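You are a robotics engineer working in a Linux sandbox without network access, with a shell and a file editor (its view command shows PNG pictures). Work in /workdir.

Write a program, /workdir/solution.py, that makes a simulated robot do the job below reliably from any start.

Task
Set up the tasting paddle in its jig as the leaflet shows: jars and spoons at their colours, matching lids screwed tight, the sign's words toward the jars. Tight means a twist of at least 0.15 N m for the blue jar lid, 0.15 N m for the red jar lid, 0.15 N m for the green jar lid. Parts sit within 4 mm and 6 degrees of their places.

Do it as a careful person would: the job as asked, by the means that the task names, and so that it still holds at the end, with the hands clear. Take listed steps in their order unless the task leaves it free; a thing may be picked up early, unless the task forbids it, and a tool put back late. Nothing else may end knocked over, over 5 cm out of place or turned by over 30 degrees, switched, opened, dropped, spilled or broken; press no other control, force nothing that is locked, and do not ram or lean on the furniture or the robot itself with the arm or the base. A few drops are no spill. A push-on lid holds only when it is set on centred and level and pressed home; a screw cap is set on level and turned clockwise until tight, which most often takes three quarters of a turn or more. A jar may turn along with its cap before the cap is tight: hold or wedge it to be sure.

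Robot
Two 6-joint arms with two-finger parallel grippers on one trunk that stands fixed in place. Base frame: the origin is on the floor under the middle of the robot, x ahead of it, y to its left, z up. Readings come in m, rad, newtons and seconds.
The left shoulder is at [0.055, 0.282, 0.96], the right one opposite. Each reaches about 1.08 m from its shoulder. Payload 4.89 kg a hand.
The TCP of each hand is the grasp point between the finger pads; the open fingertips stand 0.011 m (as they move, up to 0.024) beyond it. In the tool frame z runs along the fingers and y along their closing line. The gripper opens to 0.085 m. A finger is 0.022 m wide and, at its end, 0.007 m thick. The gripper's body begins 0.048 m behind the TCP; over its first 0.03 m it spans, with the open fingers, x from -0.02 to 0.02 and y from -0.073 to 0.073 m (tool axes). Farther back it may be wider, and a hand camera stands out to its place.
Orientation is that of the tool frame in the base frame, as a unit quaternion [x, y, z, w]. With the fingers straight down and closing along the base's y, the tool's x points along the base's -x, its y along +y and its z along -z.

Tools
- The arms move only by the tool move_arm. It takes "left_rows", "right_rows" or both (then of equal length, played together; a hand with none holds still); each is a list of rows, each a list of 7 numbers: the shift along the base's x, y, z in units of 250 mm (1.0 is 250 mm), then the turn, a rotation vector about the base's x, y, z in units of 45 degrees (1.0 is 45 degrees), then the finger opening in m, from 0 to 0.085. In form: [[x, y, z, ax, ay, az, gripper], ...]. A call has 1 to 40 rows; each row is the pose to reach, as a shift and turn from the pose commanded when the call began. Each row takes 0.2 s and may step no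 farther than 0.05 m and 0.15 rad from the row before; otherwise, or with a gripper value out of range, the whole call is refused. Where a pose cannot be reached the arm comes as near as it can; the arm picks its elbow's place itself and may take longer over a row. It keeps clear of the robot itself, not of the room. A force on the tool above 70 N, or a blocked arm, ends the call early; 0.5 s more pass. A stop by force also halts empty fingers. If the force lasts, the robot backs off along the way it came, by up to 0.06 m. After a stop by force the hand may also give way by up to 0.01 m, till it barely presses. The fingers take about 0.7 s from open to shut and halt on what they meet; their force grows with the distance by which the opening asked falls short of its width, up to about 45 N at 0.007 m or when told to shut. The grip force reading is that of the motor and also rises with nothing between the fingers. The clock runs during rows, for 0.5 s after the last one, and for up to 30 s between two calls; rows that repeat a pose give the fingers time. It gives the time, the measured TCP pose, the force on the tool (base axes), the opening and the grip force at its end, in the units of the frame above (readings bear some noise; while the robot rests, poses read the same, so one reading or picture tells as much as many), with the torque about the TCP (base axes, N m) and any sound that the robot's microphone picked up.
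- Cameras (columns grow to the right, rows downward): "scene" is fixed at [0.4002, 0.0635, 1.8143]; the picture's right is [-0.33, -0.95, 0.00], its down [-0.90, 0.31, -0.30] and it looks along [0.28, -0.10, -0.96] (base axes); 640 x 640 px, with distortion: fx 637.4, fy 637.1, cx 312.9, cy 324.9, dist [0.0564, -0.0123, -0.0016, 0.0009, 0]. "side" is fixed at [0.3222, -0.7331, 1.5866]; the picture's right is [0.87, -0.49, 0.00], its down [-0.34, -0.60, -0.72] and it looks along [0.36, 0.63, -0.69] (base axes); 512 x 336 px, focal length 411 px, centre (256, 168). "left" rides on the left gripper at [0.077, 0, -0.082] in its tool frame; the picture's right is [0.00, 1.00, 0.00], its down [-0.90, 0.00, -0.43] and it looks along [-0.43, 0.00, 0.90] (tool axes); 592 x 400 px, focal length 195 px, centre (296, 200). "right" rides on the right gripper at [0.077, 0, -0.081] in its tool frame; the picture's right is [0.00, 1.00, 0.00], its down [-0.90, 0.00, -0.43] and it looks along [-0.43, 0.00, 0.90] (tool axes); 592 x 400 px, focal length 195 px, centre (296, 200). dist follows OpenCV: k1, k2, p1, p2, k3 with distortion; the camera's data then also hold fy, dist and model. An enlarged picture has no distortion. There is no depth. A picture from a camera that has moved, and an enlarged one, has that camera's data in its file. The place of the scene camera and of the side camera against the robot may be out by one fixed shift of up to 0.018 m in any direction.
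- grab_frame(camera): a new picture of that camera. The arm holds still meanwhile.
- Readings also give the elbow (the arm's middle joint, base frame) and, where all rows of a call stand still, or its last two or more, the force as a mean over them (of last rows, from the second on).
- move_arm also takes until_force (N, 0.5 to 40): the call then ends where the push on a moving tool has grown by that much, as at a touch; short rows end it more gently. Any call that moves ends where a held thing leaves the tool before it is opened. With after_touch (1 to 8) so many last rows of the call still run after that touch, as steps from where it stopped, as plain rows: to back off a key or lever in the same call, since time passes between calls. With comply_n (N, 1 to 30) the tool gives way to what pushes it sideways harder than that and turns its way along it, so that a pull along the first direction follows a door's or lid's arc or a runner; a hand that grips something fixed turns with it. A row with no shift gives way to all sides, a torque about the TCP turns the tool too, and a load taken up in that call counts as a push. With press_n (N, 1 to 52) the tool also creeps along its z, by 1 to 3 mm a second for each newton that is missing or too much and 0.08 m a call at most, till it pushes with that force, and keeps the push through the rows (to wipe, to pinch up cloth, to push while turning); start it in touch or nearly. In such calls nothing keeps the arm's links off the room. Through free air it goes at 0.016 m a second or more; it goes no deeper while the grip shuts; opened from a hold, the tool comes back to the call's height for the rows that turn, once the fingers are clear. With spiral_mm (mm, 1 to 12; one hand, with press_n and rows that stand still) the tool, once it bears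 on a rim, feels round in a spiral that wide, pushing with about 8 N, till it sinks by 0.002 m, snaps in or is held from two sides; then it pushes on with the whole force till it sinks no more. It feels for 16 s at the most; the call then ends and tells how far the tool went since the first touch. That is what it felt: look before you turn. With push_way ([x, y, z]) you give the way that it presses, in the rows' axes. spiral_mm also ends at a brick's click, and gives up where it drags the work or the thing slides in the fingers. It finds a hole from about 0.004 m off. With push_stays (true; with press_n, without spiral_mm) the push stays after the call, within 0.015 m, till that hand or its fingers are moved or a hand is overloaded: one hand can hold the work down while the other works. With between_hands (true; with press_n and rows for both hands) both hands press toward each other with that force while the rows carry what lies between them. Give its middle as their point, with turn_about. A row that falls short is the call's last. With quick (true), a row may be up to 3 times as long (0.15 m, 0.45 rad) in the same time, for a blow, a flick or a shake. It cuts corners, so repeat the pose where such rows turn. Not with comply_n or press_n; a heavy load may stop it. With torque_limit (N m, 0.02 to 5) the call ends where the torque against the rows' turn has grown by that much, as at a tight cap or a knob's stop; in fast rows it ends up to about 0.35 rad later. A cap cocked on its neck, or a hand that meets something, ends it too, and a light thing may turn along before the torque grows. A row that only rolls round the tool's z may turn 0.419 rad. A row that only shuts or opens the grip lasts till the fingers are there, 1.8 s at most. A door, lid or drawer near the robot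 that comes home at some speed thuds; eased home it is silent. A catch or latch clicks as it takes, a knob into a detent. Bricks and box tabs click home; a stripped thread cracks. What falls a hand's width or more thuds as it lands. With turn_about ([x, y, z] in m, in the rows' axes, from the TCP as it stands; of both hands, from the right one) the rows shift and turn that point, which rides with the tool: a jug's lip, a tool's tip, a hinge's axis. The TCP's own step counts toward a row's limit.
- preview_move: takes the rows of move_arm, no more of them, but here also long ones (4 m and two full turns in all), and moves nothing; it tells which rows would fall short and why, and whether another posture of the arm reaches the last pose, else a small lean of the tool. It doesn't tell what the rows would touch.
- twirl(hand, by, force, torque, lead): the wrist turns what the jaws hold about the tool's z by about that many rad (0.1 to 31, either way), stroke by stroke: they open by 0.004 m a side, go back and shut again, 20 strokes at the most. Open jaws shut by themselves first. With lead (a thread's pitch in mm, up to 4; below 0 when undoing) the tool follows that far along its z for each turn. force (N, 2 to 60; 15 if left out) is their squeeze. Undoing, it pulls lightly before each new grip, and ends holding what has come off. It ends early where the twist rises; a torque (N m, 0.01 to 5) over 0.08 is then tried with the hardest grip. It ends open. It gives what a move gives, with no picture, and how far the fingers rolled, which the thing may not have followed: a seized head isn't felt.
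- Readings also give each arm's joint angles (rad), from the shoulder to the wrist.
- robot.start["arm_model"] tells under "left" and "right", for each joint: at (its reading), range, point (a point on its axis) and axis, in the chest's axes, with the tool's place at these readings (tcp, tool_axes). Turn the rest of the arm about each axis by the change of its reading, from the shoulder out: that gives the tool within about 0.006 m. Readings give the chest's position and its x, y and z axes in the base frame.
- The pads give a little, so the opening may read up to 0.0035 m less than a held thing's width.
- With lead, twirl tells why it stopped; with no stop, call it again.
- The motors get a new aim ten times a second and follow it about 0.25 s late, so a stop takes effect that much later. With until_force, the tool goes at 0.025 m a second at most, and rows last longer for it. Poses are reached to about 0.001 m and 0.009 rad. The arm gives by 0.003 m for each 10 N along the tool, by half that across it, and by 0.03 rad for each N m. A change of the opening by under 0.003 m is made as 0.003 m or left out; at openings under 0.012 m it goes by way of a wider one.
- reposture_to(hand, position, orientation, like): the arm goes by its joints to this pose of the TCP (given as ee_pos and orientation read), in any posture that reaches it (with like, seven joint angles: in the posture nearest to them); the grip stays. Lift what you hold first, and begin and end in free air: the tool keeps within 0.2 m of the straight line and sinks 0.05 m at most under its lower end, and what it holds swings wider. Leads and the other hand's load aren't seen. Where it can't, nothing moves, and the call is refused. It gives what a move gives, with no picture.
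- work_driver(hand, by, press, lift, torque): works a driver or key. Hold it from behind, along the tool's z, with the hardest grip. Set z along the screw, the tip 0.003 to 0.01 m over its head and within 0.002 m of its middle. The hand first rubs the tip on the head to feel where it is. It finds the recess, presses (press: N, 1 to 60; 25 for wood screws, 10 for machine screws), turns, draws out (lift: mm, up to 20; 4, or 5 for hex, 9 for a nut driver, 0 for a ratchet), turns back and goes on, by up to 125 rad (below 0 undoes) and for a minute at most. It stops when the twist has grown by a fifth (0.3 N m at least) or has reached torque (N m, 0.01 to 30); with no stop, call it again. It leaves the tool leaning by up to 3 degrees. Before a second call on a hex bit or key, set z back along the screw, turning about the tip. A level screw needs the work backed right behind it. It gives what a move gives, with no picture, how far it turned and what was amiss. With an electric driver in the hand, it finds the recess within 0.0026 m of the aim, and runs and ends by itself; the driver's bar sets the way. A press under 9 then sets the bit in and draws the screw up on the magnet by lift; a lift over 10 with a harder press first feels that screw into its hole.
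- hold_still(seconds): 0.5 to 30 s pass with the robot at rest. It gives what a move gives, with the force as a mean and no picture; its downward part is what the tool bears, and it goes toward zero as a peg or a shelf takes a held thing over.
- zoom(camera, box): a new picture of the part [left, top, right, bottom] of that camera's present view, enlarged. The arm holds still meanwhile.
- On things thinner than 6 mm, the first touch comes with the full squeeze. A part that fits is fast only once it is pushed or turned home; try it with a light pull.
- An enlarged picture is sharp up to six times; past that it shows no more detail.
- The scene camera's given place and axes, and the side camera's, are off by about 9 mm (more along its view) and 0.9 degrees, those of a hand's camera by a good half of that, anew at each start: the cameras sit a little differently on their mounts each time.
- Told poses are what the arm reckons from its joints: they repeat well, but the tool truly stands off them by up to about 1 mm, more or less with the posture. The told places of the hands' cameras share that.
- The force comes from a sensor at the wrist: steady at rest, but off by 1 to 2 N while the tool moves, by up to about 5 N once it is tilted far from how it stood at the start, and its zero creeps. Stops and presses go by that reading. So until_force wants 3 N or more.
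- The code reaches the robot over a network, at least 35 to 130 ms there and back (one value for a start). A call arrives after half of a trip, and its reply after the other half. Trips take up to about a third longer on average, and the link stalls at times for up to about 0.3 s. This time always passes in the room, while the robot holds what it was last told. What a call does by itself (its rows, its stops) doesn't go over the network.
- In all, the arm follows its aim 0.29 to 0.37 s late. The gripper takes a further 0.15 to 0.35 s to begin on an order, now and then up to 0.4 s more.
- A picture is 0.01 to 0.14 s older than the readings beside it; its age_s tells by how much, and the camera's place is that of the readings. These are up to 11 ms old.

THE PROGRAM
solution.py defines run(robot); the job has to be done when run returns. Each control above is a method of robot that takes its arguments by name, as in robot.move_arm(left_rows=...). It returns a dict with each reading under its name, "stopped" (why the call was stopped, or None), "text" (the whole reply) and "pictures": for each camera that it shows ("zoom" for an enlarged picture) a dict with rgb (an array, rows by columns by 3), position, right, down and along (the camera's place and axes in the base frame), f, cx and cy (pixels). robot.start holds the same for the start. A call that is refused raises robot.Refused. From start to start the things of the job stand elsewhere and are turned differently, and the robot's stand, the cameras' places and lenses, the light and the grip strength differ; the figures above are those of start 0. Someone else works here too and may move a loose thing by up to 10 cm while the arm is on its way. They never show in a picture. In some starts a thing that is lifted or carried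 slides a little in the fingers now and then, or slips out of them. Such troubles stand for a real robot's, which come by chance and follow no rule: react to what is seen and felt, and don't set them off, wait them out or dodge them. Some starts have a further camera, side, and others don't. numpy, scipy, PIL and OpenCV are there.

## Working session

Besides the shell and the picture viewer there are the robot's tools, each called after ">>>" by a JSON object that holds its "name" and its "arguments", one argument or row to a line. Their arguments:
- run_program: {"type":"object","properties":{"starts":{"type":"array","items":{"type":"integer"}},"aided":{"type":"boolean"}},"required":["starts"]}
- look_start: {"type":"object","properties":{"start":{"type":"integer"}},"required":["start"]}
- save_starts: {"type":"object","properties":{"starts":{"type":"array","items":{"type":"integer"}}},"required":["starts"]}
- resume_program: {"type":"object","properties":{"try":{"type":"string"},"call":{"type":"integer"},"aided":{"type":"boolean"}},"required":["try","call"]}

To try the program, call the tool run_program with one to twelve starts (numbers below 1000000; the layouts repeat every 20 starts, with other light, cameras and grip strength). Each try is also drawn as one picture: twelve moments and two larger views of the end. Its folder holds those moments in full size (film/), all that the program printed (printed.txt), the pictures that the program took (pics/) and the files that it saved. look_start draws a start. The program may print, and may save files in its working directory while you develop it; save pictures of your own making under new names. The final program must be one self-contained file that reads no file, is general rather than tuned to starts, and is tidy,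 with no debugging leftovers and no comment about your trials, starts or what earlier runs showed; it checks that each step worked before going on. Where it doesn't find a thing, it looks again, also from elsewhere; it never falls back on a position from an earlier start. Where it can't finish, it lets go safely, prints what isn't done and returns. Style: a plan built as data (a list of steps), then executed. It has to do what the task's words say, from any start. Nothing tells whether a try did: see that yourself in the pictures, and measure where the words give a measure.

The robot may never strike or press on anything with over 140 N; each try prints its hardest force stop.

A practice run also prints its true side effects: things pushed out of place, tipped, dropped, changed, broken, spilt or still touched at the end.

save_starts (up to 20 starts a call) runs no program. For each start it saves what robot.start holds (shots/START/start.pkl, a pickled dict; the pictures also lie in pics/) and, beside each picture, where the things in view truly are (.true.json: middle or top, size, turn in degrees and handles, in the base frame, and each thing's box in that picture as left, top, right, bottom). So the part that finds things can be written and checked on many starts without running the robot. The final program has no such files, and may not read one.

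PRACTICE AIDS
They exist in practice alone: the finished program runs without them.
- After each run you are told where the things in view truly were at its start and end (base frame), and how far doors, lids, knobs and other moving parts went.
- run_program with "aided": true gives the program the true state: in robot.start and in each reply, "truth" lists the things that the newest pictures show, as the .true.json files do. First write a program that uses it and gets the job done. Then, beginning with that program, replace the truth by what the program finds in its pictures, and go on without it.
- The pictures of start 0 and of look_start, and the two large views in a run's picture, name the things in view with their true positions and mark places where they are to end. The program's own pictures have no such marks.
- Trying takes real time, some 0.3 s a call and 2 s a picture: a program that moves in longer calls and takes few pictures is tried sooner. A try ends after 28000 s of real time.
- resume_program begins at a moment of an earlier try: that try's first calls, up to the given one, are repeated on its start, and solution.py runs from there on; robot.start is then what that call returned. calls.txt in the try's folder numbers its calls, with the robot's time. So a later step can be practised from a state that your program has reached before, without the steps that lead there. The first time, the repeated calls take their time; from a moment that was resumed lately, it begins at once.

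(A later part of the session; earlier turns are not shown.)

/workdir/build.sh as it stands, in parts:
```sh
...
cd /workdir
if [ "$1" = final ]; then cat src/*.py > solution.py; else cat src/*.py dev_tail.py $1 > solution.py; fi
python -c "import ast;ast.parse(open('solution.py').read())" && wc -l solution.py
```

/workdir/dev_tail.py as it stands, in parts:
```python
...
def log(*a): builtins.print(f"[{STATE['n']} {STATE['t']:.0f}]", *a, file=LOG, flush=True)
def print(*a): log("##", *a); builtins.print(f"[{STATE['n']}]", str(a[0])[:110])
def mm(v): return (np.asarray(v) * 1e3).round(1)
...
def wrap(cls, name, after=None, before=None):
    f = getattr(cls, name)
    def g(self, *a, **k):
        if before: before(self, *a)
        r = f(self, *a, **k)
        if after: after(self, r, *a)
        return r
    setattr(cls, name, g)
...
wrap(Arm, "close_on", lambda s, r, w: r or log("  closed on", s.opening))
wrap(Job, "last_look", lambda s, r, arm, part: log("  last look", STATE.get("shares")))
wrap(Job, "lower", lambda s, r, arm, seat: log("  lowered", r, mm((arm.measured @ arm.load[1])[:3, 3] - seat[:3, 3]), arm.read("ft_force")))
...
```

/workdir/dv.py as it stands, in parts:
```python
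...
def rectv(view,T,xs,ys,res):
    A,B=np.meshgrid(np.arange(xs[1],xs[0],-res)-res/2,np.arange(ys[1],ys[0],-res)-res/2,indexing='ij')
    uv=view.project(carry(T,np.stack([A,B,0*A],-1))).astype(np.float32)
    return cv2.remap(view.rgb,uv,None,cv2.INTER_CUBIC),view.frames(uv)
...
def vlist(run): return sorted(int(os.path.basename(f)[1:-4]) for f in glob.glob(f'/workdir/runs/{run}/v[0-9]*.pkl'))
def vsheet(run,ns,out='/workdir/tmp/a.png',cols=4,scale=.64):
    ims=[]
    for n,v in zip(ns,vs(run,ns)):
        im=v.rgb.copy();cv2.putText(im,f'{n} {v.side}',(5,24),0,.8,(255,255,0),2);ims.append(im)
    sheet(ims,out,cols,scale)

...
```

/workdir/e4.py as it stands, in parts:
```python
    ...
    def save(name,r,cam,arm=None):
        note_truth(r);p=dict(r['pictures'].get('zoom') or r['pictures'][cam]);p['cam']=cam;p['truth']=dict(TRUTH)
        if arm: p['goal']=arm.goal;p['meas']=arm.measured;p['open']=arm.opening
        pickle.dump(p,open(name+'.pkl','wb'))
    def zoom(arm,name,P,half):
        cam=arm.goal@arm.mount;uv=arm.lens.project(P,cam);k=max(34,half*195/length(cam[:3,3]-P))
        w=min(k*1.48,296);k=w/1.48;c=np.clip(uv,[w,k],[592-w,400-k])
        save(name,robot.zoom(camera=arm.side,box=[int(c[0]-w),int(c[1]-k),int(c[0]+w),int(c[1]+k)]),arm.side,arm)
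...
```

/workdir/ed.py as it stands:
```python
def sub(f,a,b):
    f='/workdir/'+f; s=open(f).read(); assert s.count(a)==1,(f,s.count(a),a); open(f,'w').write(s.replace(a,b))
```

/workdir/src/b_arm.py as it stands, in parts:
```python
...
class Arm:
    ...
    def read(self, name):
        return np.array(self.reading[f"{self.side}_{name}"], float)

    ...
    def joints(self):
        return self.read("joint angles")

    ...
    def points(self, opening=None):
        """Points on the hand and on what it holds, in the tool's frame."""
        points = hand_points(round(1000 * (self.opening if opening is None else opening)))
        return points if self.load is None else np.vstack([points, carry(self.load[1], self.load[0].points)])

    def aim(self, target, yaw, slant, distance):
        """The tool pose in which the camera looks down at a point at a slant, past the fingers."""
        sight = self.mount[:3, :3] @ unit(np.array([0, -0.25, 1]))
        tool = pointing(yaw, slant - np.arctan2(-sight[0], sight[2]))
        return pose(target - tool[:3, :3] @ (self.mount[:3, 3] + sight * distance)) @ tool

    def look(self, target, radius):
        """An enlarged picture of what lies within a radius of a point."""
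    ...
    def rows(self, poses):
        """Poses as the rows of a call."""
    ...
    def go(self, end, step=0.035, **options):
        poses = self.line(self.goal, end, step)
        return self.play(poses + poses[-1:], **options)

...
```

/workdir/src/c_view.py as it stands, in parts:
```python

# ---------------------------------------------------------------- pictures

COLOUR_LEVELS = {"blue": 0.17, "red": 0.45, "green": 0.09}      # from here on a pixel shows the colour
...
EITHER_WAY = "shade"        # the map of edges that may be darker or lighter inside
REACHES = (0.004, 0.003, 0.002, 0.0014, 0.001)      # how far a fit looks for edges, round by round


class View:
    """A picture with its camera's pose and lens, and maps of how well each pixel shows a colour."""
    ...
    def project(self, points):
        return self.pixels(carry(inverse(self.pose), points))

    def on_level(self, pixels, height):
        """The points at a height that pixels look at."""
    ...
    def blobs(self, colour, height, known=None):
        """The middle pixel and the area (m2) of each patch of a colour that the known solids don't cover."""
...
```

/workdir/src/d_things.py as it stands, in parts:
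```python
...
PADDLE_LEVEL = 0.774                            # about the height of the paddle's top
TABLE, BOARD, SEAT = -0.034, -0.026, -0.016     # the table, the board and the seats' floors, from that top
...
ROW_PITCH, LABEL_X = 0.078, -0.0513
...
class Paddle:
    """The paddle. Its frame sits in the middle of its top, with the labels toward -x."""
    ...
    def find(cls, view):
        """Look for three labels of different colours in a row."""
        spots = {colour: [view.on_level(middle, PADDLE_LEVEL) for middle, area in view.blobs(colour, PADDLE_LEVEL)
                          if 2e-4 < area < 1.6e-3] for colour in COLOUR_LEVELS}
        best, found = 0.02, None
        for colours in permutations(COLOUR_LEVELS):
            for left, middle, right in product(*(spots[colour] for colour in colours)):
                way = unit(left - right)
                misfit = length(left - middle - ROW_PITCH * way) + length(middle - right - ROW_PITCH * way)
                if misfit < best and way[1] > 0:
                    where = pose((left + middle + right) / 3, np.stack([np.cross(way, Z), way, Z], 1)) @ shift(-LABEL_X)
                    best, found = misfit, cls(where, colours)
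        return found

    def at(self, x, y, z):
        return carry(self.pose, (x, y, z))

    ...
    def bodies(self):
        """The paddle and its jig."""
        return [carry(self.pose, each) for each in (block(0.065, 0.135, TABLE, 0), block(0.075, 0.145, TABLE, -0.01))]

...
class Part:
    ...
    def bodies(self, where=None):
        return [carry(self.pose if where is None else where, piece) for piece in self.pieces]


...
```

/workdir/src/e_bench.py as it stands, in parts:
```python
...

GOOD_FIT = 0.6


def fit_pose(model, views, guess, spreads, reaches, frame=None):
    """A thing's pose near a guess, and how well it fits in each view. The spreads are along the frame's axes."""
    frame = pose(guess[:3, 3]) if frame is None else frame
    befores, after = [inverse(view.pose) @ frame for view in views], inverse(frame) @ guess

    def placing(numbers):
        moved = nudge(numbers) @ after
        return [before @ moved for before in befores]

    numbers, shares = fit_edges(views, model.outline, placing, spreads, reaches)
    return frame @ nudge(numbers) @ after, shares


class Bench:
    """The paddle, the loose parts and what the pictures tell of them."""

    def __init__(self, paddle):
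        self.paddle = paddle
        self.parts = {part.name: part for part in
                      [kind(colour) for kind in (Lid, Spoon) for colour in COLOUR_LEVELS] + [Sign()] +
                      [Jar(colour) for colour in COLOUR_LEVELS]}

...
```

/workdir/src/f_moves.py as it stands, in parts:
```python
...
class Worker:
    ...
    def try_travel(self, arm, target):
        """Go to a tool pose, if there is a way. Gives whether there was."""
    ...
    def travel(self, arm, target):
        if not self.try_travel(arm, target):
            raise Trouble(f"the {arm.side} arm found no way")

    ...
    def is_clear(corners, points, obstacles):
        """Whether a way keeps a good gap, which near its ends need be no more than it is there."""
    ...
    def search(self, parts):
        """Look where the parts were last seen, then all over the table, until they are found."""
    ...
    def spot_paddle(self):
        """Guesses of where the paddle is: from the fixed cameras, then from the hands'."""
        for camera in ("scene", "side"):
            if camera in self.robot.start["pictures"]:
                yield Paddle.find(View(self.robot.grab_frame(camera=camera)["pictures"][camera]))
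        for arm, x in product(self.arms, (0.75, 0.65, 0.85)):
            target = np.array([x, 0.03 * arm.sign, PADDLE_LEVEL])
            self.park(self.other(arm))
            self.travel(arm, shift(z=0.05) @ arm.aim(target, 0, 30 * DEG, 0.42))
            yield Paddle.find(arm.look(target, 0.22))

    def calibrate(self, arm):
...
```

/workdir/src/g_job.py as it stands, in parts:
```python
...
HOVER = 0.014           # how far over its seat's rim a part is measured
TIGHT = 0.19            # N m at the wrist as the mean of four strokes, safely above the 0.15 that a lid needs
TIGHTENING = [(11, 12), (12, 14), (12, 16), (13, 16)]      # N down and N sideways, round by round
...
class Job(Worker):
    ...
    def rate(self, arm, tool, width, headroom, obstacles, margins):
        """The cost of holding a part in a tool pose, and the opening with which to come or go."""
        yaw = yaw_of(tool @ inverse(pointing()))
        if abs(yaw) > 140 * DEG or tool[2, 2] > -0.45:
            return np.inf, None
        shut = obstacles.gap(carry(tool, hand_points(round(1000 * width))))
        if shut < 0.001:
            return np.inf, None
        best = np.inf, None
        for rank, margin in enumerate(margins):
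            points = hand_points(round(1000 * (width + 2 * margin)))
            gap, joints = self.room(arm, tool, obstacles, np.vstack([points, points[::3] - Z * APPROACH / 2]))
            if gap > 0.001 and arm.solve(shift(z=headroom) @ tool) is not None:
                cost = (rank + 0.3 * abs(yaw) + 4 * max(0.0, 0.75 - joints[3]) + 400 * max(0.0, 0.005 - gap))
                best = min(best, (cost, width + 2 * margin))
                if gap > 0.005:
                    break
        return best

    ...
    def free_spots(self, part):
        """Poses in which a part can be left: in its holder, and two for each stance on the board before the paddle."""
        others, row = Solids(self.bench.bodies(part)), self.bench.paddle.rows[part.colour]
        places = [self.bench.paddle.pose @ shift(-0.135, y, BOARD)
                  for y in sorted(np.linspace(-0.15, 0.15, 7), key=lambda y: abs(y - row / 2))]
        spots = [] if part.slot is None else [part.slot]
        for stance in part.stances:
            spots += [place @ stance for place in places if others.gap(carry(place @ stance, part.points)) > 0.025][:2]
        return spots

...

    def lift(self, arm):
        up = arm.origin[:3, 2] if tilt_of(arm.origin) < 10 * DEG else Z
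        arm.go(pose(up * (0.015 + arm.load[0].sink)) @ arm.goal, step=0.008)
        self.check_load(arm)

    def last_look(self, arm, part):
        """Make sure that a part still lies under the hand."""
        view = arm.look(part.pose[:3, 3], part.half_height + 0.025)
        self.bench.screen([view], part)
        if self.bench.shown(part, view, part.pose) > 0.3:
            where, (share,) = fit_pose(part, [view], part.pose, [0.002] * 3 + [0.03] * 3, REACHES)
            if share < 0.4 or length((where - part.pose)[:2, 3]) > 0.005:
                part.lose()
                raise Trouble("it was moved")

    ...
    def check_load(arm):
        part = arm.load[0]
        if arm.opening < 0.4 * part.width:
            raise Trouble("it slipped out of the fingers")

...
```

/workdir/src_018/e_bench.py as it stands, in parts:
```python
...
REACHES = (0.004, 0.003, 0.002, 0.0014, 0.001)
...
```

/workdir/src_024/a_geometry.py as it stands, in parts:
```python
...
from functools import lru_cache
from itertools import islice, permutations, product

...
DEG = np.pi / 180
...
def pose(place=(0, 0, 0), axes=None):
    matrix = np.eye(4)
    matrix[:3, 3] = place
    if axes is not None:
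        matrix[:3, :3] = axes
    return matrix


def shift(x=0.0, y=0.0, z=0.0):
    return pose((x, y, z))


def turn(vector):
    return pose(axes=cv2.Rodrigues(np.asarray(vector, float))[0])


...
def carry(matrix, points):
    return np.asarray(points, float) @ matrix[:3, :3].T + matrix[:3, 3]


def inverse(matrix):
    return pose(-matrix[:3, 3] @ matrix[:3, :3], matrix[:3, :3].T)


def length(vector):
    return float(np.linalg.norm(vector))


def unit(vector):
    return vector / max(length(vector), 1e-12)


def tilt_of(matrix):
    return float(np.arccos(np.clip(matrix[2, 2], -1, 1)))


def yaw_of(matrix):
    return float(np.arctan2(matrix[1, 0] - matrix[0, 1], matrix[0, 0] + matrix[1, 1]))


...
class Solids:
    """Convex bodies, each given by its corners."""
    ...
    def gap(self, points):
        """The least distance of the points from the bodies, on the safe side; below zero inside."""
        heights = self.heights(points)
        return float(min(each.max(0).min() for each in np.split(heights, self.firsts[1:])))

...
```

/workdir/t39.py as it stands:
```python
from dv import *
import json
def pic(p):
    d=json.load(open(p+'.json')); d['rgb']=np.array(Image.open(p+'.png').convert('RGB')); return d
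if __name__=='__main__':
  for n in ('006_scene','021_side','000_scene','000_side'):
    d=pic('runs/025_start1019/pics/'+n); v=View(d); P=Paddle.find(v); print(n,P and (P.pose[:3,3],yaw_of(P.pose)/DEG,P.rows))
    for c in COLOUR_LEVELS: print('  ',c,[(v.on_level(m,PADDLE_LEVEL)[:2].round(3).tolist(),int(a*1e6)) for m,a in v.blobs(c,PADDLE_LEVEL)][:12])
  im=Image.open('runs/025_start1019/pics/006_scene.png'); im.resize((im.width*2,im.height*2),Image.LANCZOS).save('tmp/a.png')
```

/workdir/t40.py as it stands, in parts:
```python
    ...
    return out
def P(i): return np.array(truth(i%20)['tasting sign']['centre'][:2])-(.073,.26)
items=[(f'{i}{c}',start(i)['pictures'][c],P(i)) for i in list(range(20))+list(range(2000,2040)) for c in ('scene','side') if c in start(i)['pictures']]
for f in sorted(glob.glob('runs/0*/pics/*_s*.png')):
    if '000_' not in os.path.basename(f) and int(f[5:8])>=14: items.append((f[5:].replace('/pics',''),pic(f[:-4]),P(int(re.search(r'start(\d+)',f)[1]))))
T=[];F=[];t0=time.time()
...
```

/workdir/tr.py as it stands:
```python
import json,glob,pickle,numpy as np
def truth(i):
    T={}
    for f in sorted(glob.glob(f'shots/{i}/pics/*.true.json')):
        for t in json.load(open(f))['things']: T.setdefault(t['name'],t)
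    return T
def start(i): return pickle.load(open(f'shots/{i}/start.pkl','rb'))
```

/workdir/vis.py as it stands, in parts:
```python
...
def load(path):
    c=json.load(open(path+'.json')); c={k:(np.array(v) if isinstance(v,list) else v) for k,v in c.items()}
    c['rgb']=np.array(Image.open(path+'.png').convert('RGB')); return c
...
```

```bash
cd /workdir; python - <<'E'
from ed import sub
s=open('src/d_things.py').read()
a=s.index('        """Look for three labels of different colours in a row."""'); b=s.index('    def at(self, x, y, z):')
s=s[:a]+'''        """Try any two coloured patches as its labels; the rest of its outline must show around them."""
        spots = {colour: [view.on_level(middle, PADDLE_LEVEL) for middle, area in view.blobs(colour, PADDLE_LEVEL)
                          if 2e-4 < area < 1.6e-3] for colour in COLOUR_LEVELS}
        best, found = GOOD_FIT, None
        for colours, (first, second) in product(permutations(COLOUR_LEVELS), combinations(range(3), 2)):
            for left, right in product(spots[colours[first]], spots[colours[second]]):
                way = unit(left - right)
                if way[1] < 0.5 or abs(length(left - right) - ROW_PITCH * (second - first)) > 0.008:
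                    continue
                paddle = cls(pose(left, np.stack([np.cross(way, Z), way, Z], 1)), colours)
                guess = paddle.pose @ shift(-LABEL_X, -paddle.rows[colours[first]])
                paddle.pose, (share,) = fit_pose(paddle, [view], guess, (0.005, 0.005, 1e-4, 1e-6, 1e-6, 0.05),
                                                 (0.008, 0.006, 0.004, 0.003))
                if share > best:
                    best, found = share, paddle
        return found

'''+s[b:]
open('src/d_things.py','w').write(s)
sub('src/a_geometry.py','import islice, permutations, product','import combinations, islice, permutations, product')
# fit_pose belongs with the other picture code
s=open('src/e_bench.py').read()
a=s.index('GOOD_FIT = 0.6'); b=s.index('class Bench:')
fp=s[s.index('def fit_pose'):b].rstrip()+'\n'
open('src/e_bench.py','w').write(s[:a]+s[b:])
open('src/c_view.py','a').write('\n\n'+fp)
sub('src/c_view.py','round by round\n','round by round\nGOOD_FIT = 0.6              # the share of an outline that must meet edges\n')
E
cat > t41.py <<'E'
from t39 import *
from tr import truth,start
import re,time
def P(i): return np.array(truth(i%20)['tasting sign']['centre'][:2])-(.073,.26)
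items=[(f'{i}{c}',start(i)['pictures'][c],P(i)) for i in list(range(20))+list(range(2000,2040)) for c in ('scene','side') if c in start(i)['pictures']]
for f in sorted(glob.glob('runs/0*/pics/*_s*.png')):
    if '000_' not in os.path.basename(f) and int(f[5:8])>=14: items.append((f[5:].replace('/pics',''),pic(f[:-4]),P(int(re.search(r'start(\d+)',f)[1]))))
none=[];E=[]
for n,p,xy in items:
    r=Paddle.find(View(p))
    if r is None: none.append(n)
    else: E.append(length(r.pose[:2,3]-xy))
print(len(items),none,np.sort(E)[-5:])
E=[];none=[]
for d in sorted(glob.glob('runs/0*_start*')):
    if not 14<=int(d[5:8])<=25 or int(d[5:8]) in (21,22,23,24,19): continue
    fs=sorted(glob.glob(d+'/pics/*zoom.png'))
    for f in fs[:1]+fs[7:8]:
        r=Paddle.find(View(pic(f[:-4])))
        if r is None: none.append(f[5:].replace('/pics',''))
        else: E.append(length(r.pose[:2,3]-P(int(re.search(r'start(\d+)',f)[1]))))
print(len(E),none,np.sort(E)[-5:])
E
python t41.py; head -12 src/e_bench.py
```

```text
179 ['0side', '5side', '7side', '9side', '16side', '17scene', '19side', '2017side', '2019side', '2022scene', '2022side', '2024scene', '2034side', '2036scene', '2037side', '014_start9/005_side.png', '016_start9/007_side.png', '017_start17/006_scene.png'] [0.0393 0.0412 0.0424 0.0424 0.0427]
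50 ['014_start0/007_zoom.png', '014_start13/006_zoom.png', '014_start2/007_zoom.png', '014_start2/027_zoom.png', '014_start7/007_zoom.png', '014_start9/008_zoom.png', '014_start9/025_zoom.png', '016_start0/010_zoom.png', '016_start13/009_zoom.png', '016_start2/010_zoom.png', '016_start2/038_zoom.png', '016_start5/037_zoom.png', '016_start7/010_zoom.png', '016_start8/009_zoom.png', '016_start8/039_zoom.png', '016_start9/011_zoom.png', '016_start9/039_zoom.png', '017_start1/010_zoom.png', '017_start1/039_zoom.png', '017_start10/039_zoom.png', '017_start11/010_zoom.png', '017_start12/038_zoom.png', '017_start14/010_zoom.png', '017_start15/039_zoom.png', '017_start16/039_zoom.png', '017_start17/010_zoom.png', '017_start17/038_zoom.png', '017_start18/010_zoom.png', '017_start3/010_zoom.png', '017_start6/010_zoom.png', '017_start7/010_zoom.png', '018_start20/010_zoom.png', '018_start22/010_zoom.png', '018_start24/010_zoom.png', '018_start24/039_zoom.png', '018_start25/010_zoom.png', '018_start28/010_zoom.png', '018_start33/039_zoom.png', '018_start36/010_zoom.png', '018_start36/039_zoom.png', '018_start37/039_zoom.png', '018_start39/010_zoom.png', '020_start13/009_zoom.png', '020_start16/039_zoom.png', '020_start18/010_zoom.png', '020_start2/009_zoom.png', '020_start2/038_zoom.png', '020_start5/038_zoom.png', '020_start7/010_zoom.png', '025_start1002/009_zoom.png', '025_start1002/038_zoom.png', '025_start1004/010_zoom.png', '025_start1004/039_zoom.png', '025_start1009/010_zoom.png', '025_start1011/010_zoom.png', '025_start1012/009_zoom.png', '025_start1012/039_zoom.png', '025_start1016/039_zoom.png', '025_start1018/010_zoom.png', '025_start1018/039_zoom.png', '025_start1019/010_zoom.png'] [0.0086 0.0094 0.0095 0.01   0.012 ]


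# ---------------------------------------------------------------- what stands where

class Bench:
    """The paddle, the loose parts and what the pictures tell of them."""

    def __init__(self, paddle):
        self.paddle = paddle
        self.parts = {part.name: part for part in
                      [kind(colour) for kind in (Lid, Spoon) for colour in COLOUR_LEVELS] + [Sign()] +
                      [Jar(colour) for colour in COLOUR_LEVELS]}
```

```bash
cd /workdir; python - <<'E'
from ed import sub
sub('src/d_things.py','''                guess = paddle.pose @ shift(-LABEL_X, -paddle.rows[colours[first]])
                paddle.pose, (share,) = fit_pose(paddle, [view], guess, (0.005, 0.005, 1e-4, 1e-6, 1e-6, 0.05),
                                                 (0.008, 0.006, 0.004, 0.003))
                if share > best:
                    best, found = share, paddle
''','''                guess = paddle.pose @ shift(-LABEL_X, -paddle.rows[colours[first]])
                where, (share,) = fit_pose(paddle, [view], guess, [0.01] * 5 + [0.05], (0.008, 0.006) + REACHES[:3])
                if share > best:
                    paddle.pose = pose(view.on_level(view.project(where[:3, 3]), PADDLE_LEVEL)) @ turn(Z * yaw_of(where))
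                    best, found = share, paddle
''')
sub('src/e_bench.py','what stands where\n\nclass','what stands where\n\n\nclass')
E
python t41.py | cut -c1-1500
```

```text
179 ['0side', '5side', '7side', '9side', '16side', '19side', '2013side', '2017side', '2019side', '2022side', '2024scene', '2024side', '2034side', '2037side', '014_start9/005_side.png', '016_start9/007_side.png', '025_start1019/021_side.png'] [0.039  0.0427 0.0428 0.0428 0.0499]
110 ['025_start1019/010_zoom.png'] [0.0099 0.0116 0.0117 0.0117 0.0121]
```

```bash
cd /workdir; python - <<'E'
from dv import *
from tr import *
ims=[]
for i in range(2000,2040):
    v=View(start(i)['pictures']['scene']); c=np.array(truth(i%20)['tasting sign']['centre'])-(.073,.26,.026)
    im,_=rectv(v,pose(c),(-.2,.12),(-.36,.4),.003); cv2.putText(im,str(i),(2,10),0,.35,(255,255,0)); ims.append(im)
h=min(i.shape[0] for i in ims);w=min(i.shape[1] for i in ims)
Image.fromarray(np.vstack([np.hstack([i[:h,:w] for i in ims[k:k+5]]) for k in range(0,40,5)])).save('tmp/a.png')
E
```

```text
(no output)
```

View /workdir/tmp/a.png

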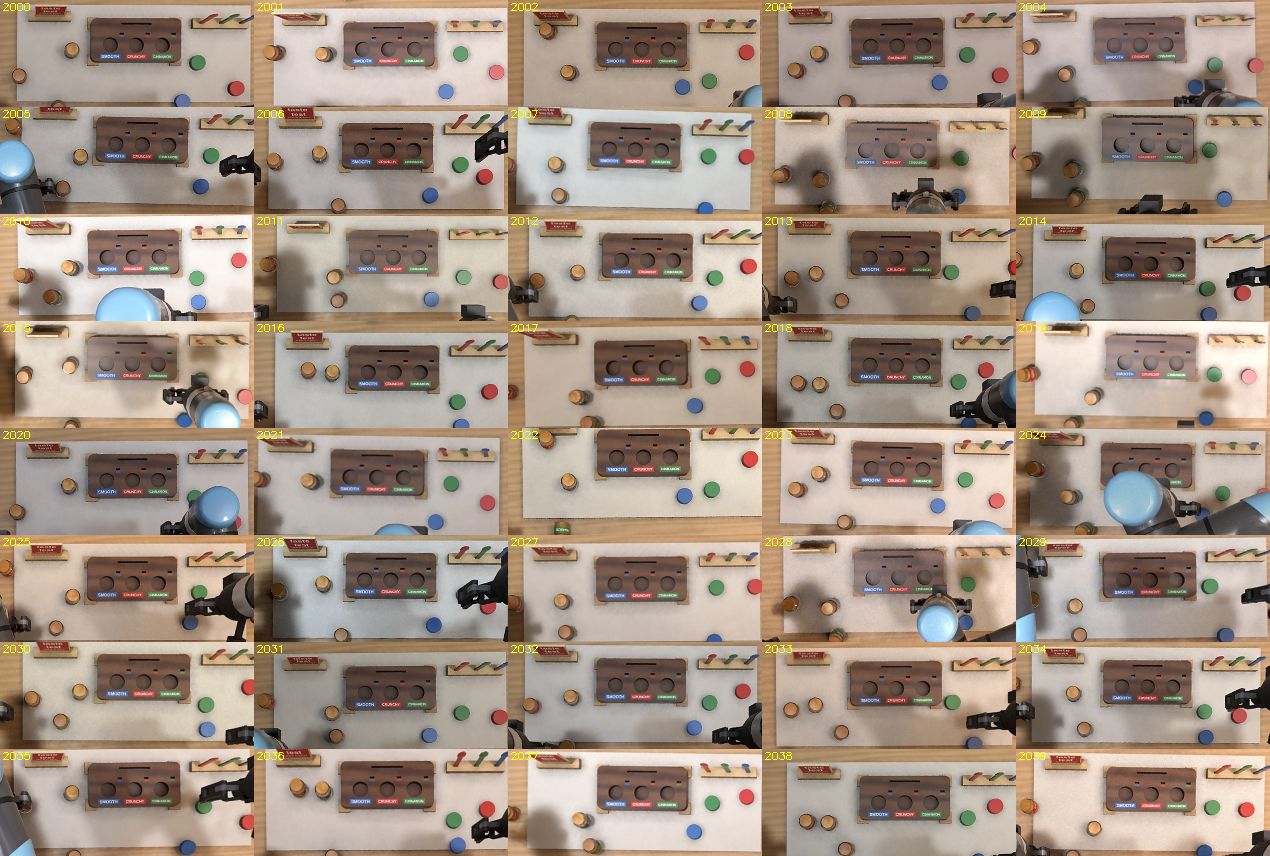

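```bash
cd /workdir; python - <<'E'
from ed import sub
sub('src/g_job.py','''    def lift(self, arm):
        up = arm.origin[:3, 2] if tilt_of(arm.origin) < 10 * DEG else Z
        arm.go(pose(up * (0.015 + arm.load[0].sink)) @ arm.goal, step=0.008)
        self.check_load(arm)
''','''    def lift(self, arm):
        """Lift the held part. One from near the table's edge stays low until it is in over the board."""
        paddle, others = self.bench.paddle.pose, Solids(self.bench.bodies())
        inward = FREE_X - carry(inverse(paddle), arm.origin[:3, 3])[0]
        at_edge = inward > 0.03
        up = arm.origin[:3, 2] if tilt_of(arm.origin) < 10 * DEG else Z
        arm.go(pose(up * (0.015 + (0 if at_edge else arm.load[0].sink))) @ arm.goal, step=0.008)
        self.check_load(arm)
        for share, aside in product((1, 0.6), (0, 0.04, -0.04)) if at_edge else ():
            end = pose(paddle[:3, :3] @ (share * inward, aside, 0)) @ arm.goal
            if others.gap(carry(end, arm.points())) > 0.01 and self.is_clear([arm.goal, end], arm.points(), others):
                arm.go(end, step=0.012)
                return self.check_load(arm)
''')
sub('src/g_job.py','shift(-0.135, y, BOARD)','shift(FREE_X, y, BOARD)')
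sub('src/g_job.py','''TIGHT = 0.19 ''','''FREE_X = -0.135         # the middle of the board's strip in front of the paddle, in the paddle's frame
TIGHT = 0.19 ''')
sub('src/g_job.py','''                cost = (rank + 0.3 * abs(yaw) + 4 * max(0.0, 0.75 - joints[3]) + 400 * max(0.0, 0.005 - gap))
''','''                stretched, lying, narrow = np.maximum(0.0, [0.75 - joints[3], tool[2, 2] + 0.7, 0.005 - gap])
                cost = rank + 0.3 * abs(yaw) + 4 * stretched + 8 * lying + 400 * narrow
''')
sub('src/f_moves.py','''            self.travel(arm, shift(z=0.05) @ arm.aim(target, 0, 30 * DEG, 0.42))
            yield Paddle.find(arm.look(target, 0.22))
''','''            if self.try_travel(arm, shift(z=0.05) @ arm.aim(target, 0, 30 * DEG, 0.42)):
                yield Paddle.find(arm.look(target, 0.22))
''')
sub('src/d_things.py','''                    paddle.pose = pose(view.on_level(view.project(where[:3, 3]), PADDLE_LEVEL)) @ turn(Z * yaw_of(where))
''','''                    middle = view.on_level(view.project(where[:3, 3]), PADDLE_LEVEL)
                    paddle.pose = pose(middle) @ turn(Z * yaw_of(where))
''')
sub('dev_tail.py','wrap(Job, "last_look"','wrap(Job, "lift", lambda s, r, arm: log("  lifted", mm((arm.goal @ arm.load[1] - arm.origin)[:3, 3])))\nwrap(Job, "last_look"')
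E
awk 'length>120 {print FILENAME":"FNR": "length}' src/*.py; ./build.sh
```

```text
1766 solution.py
```

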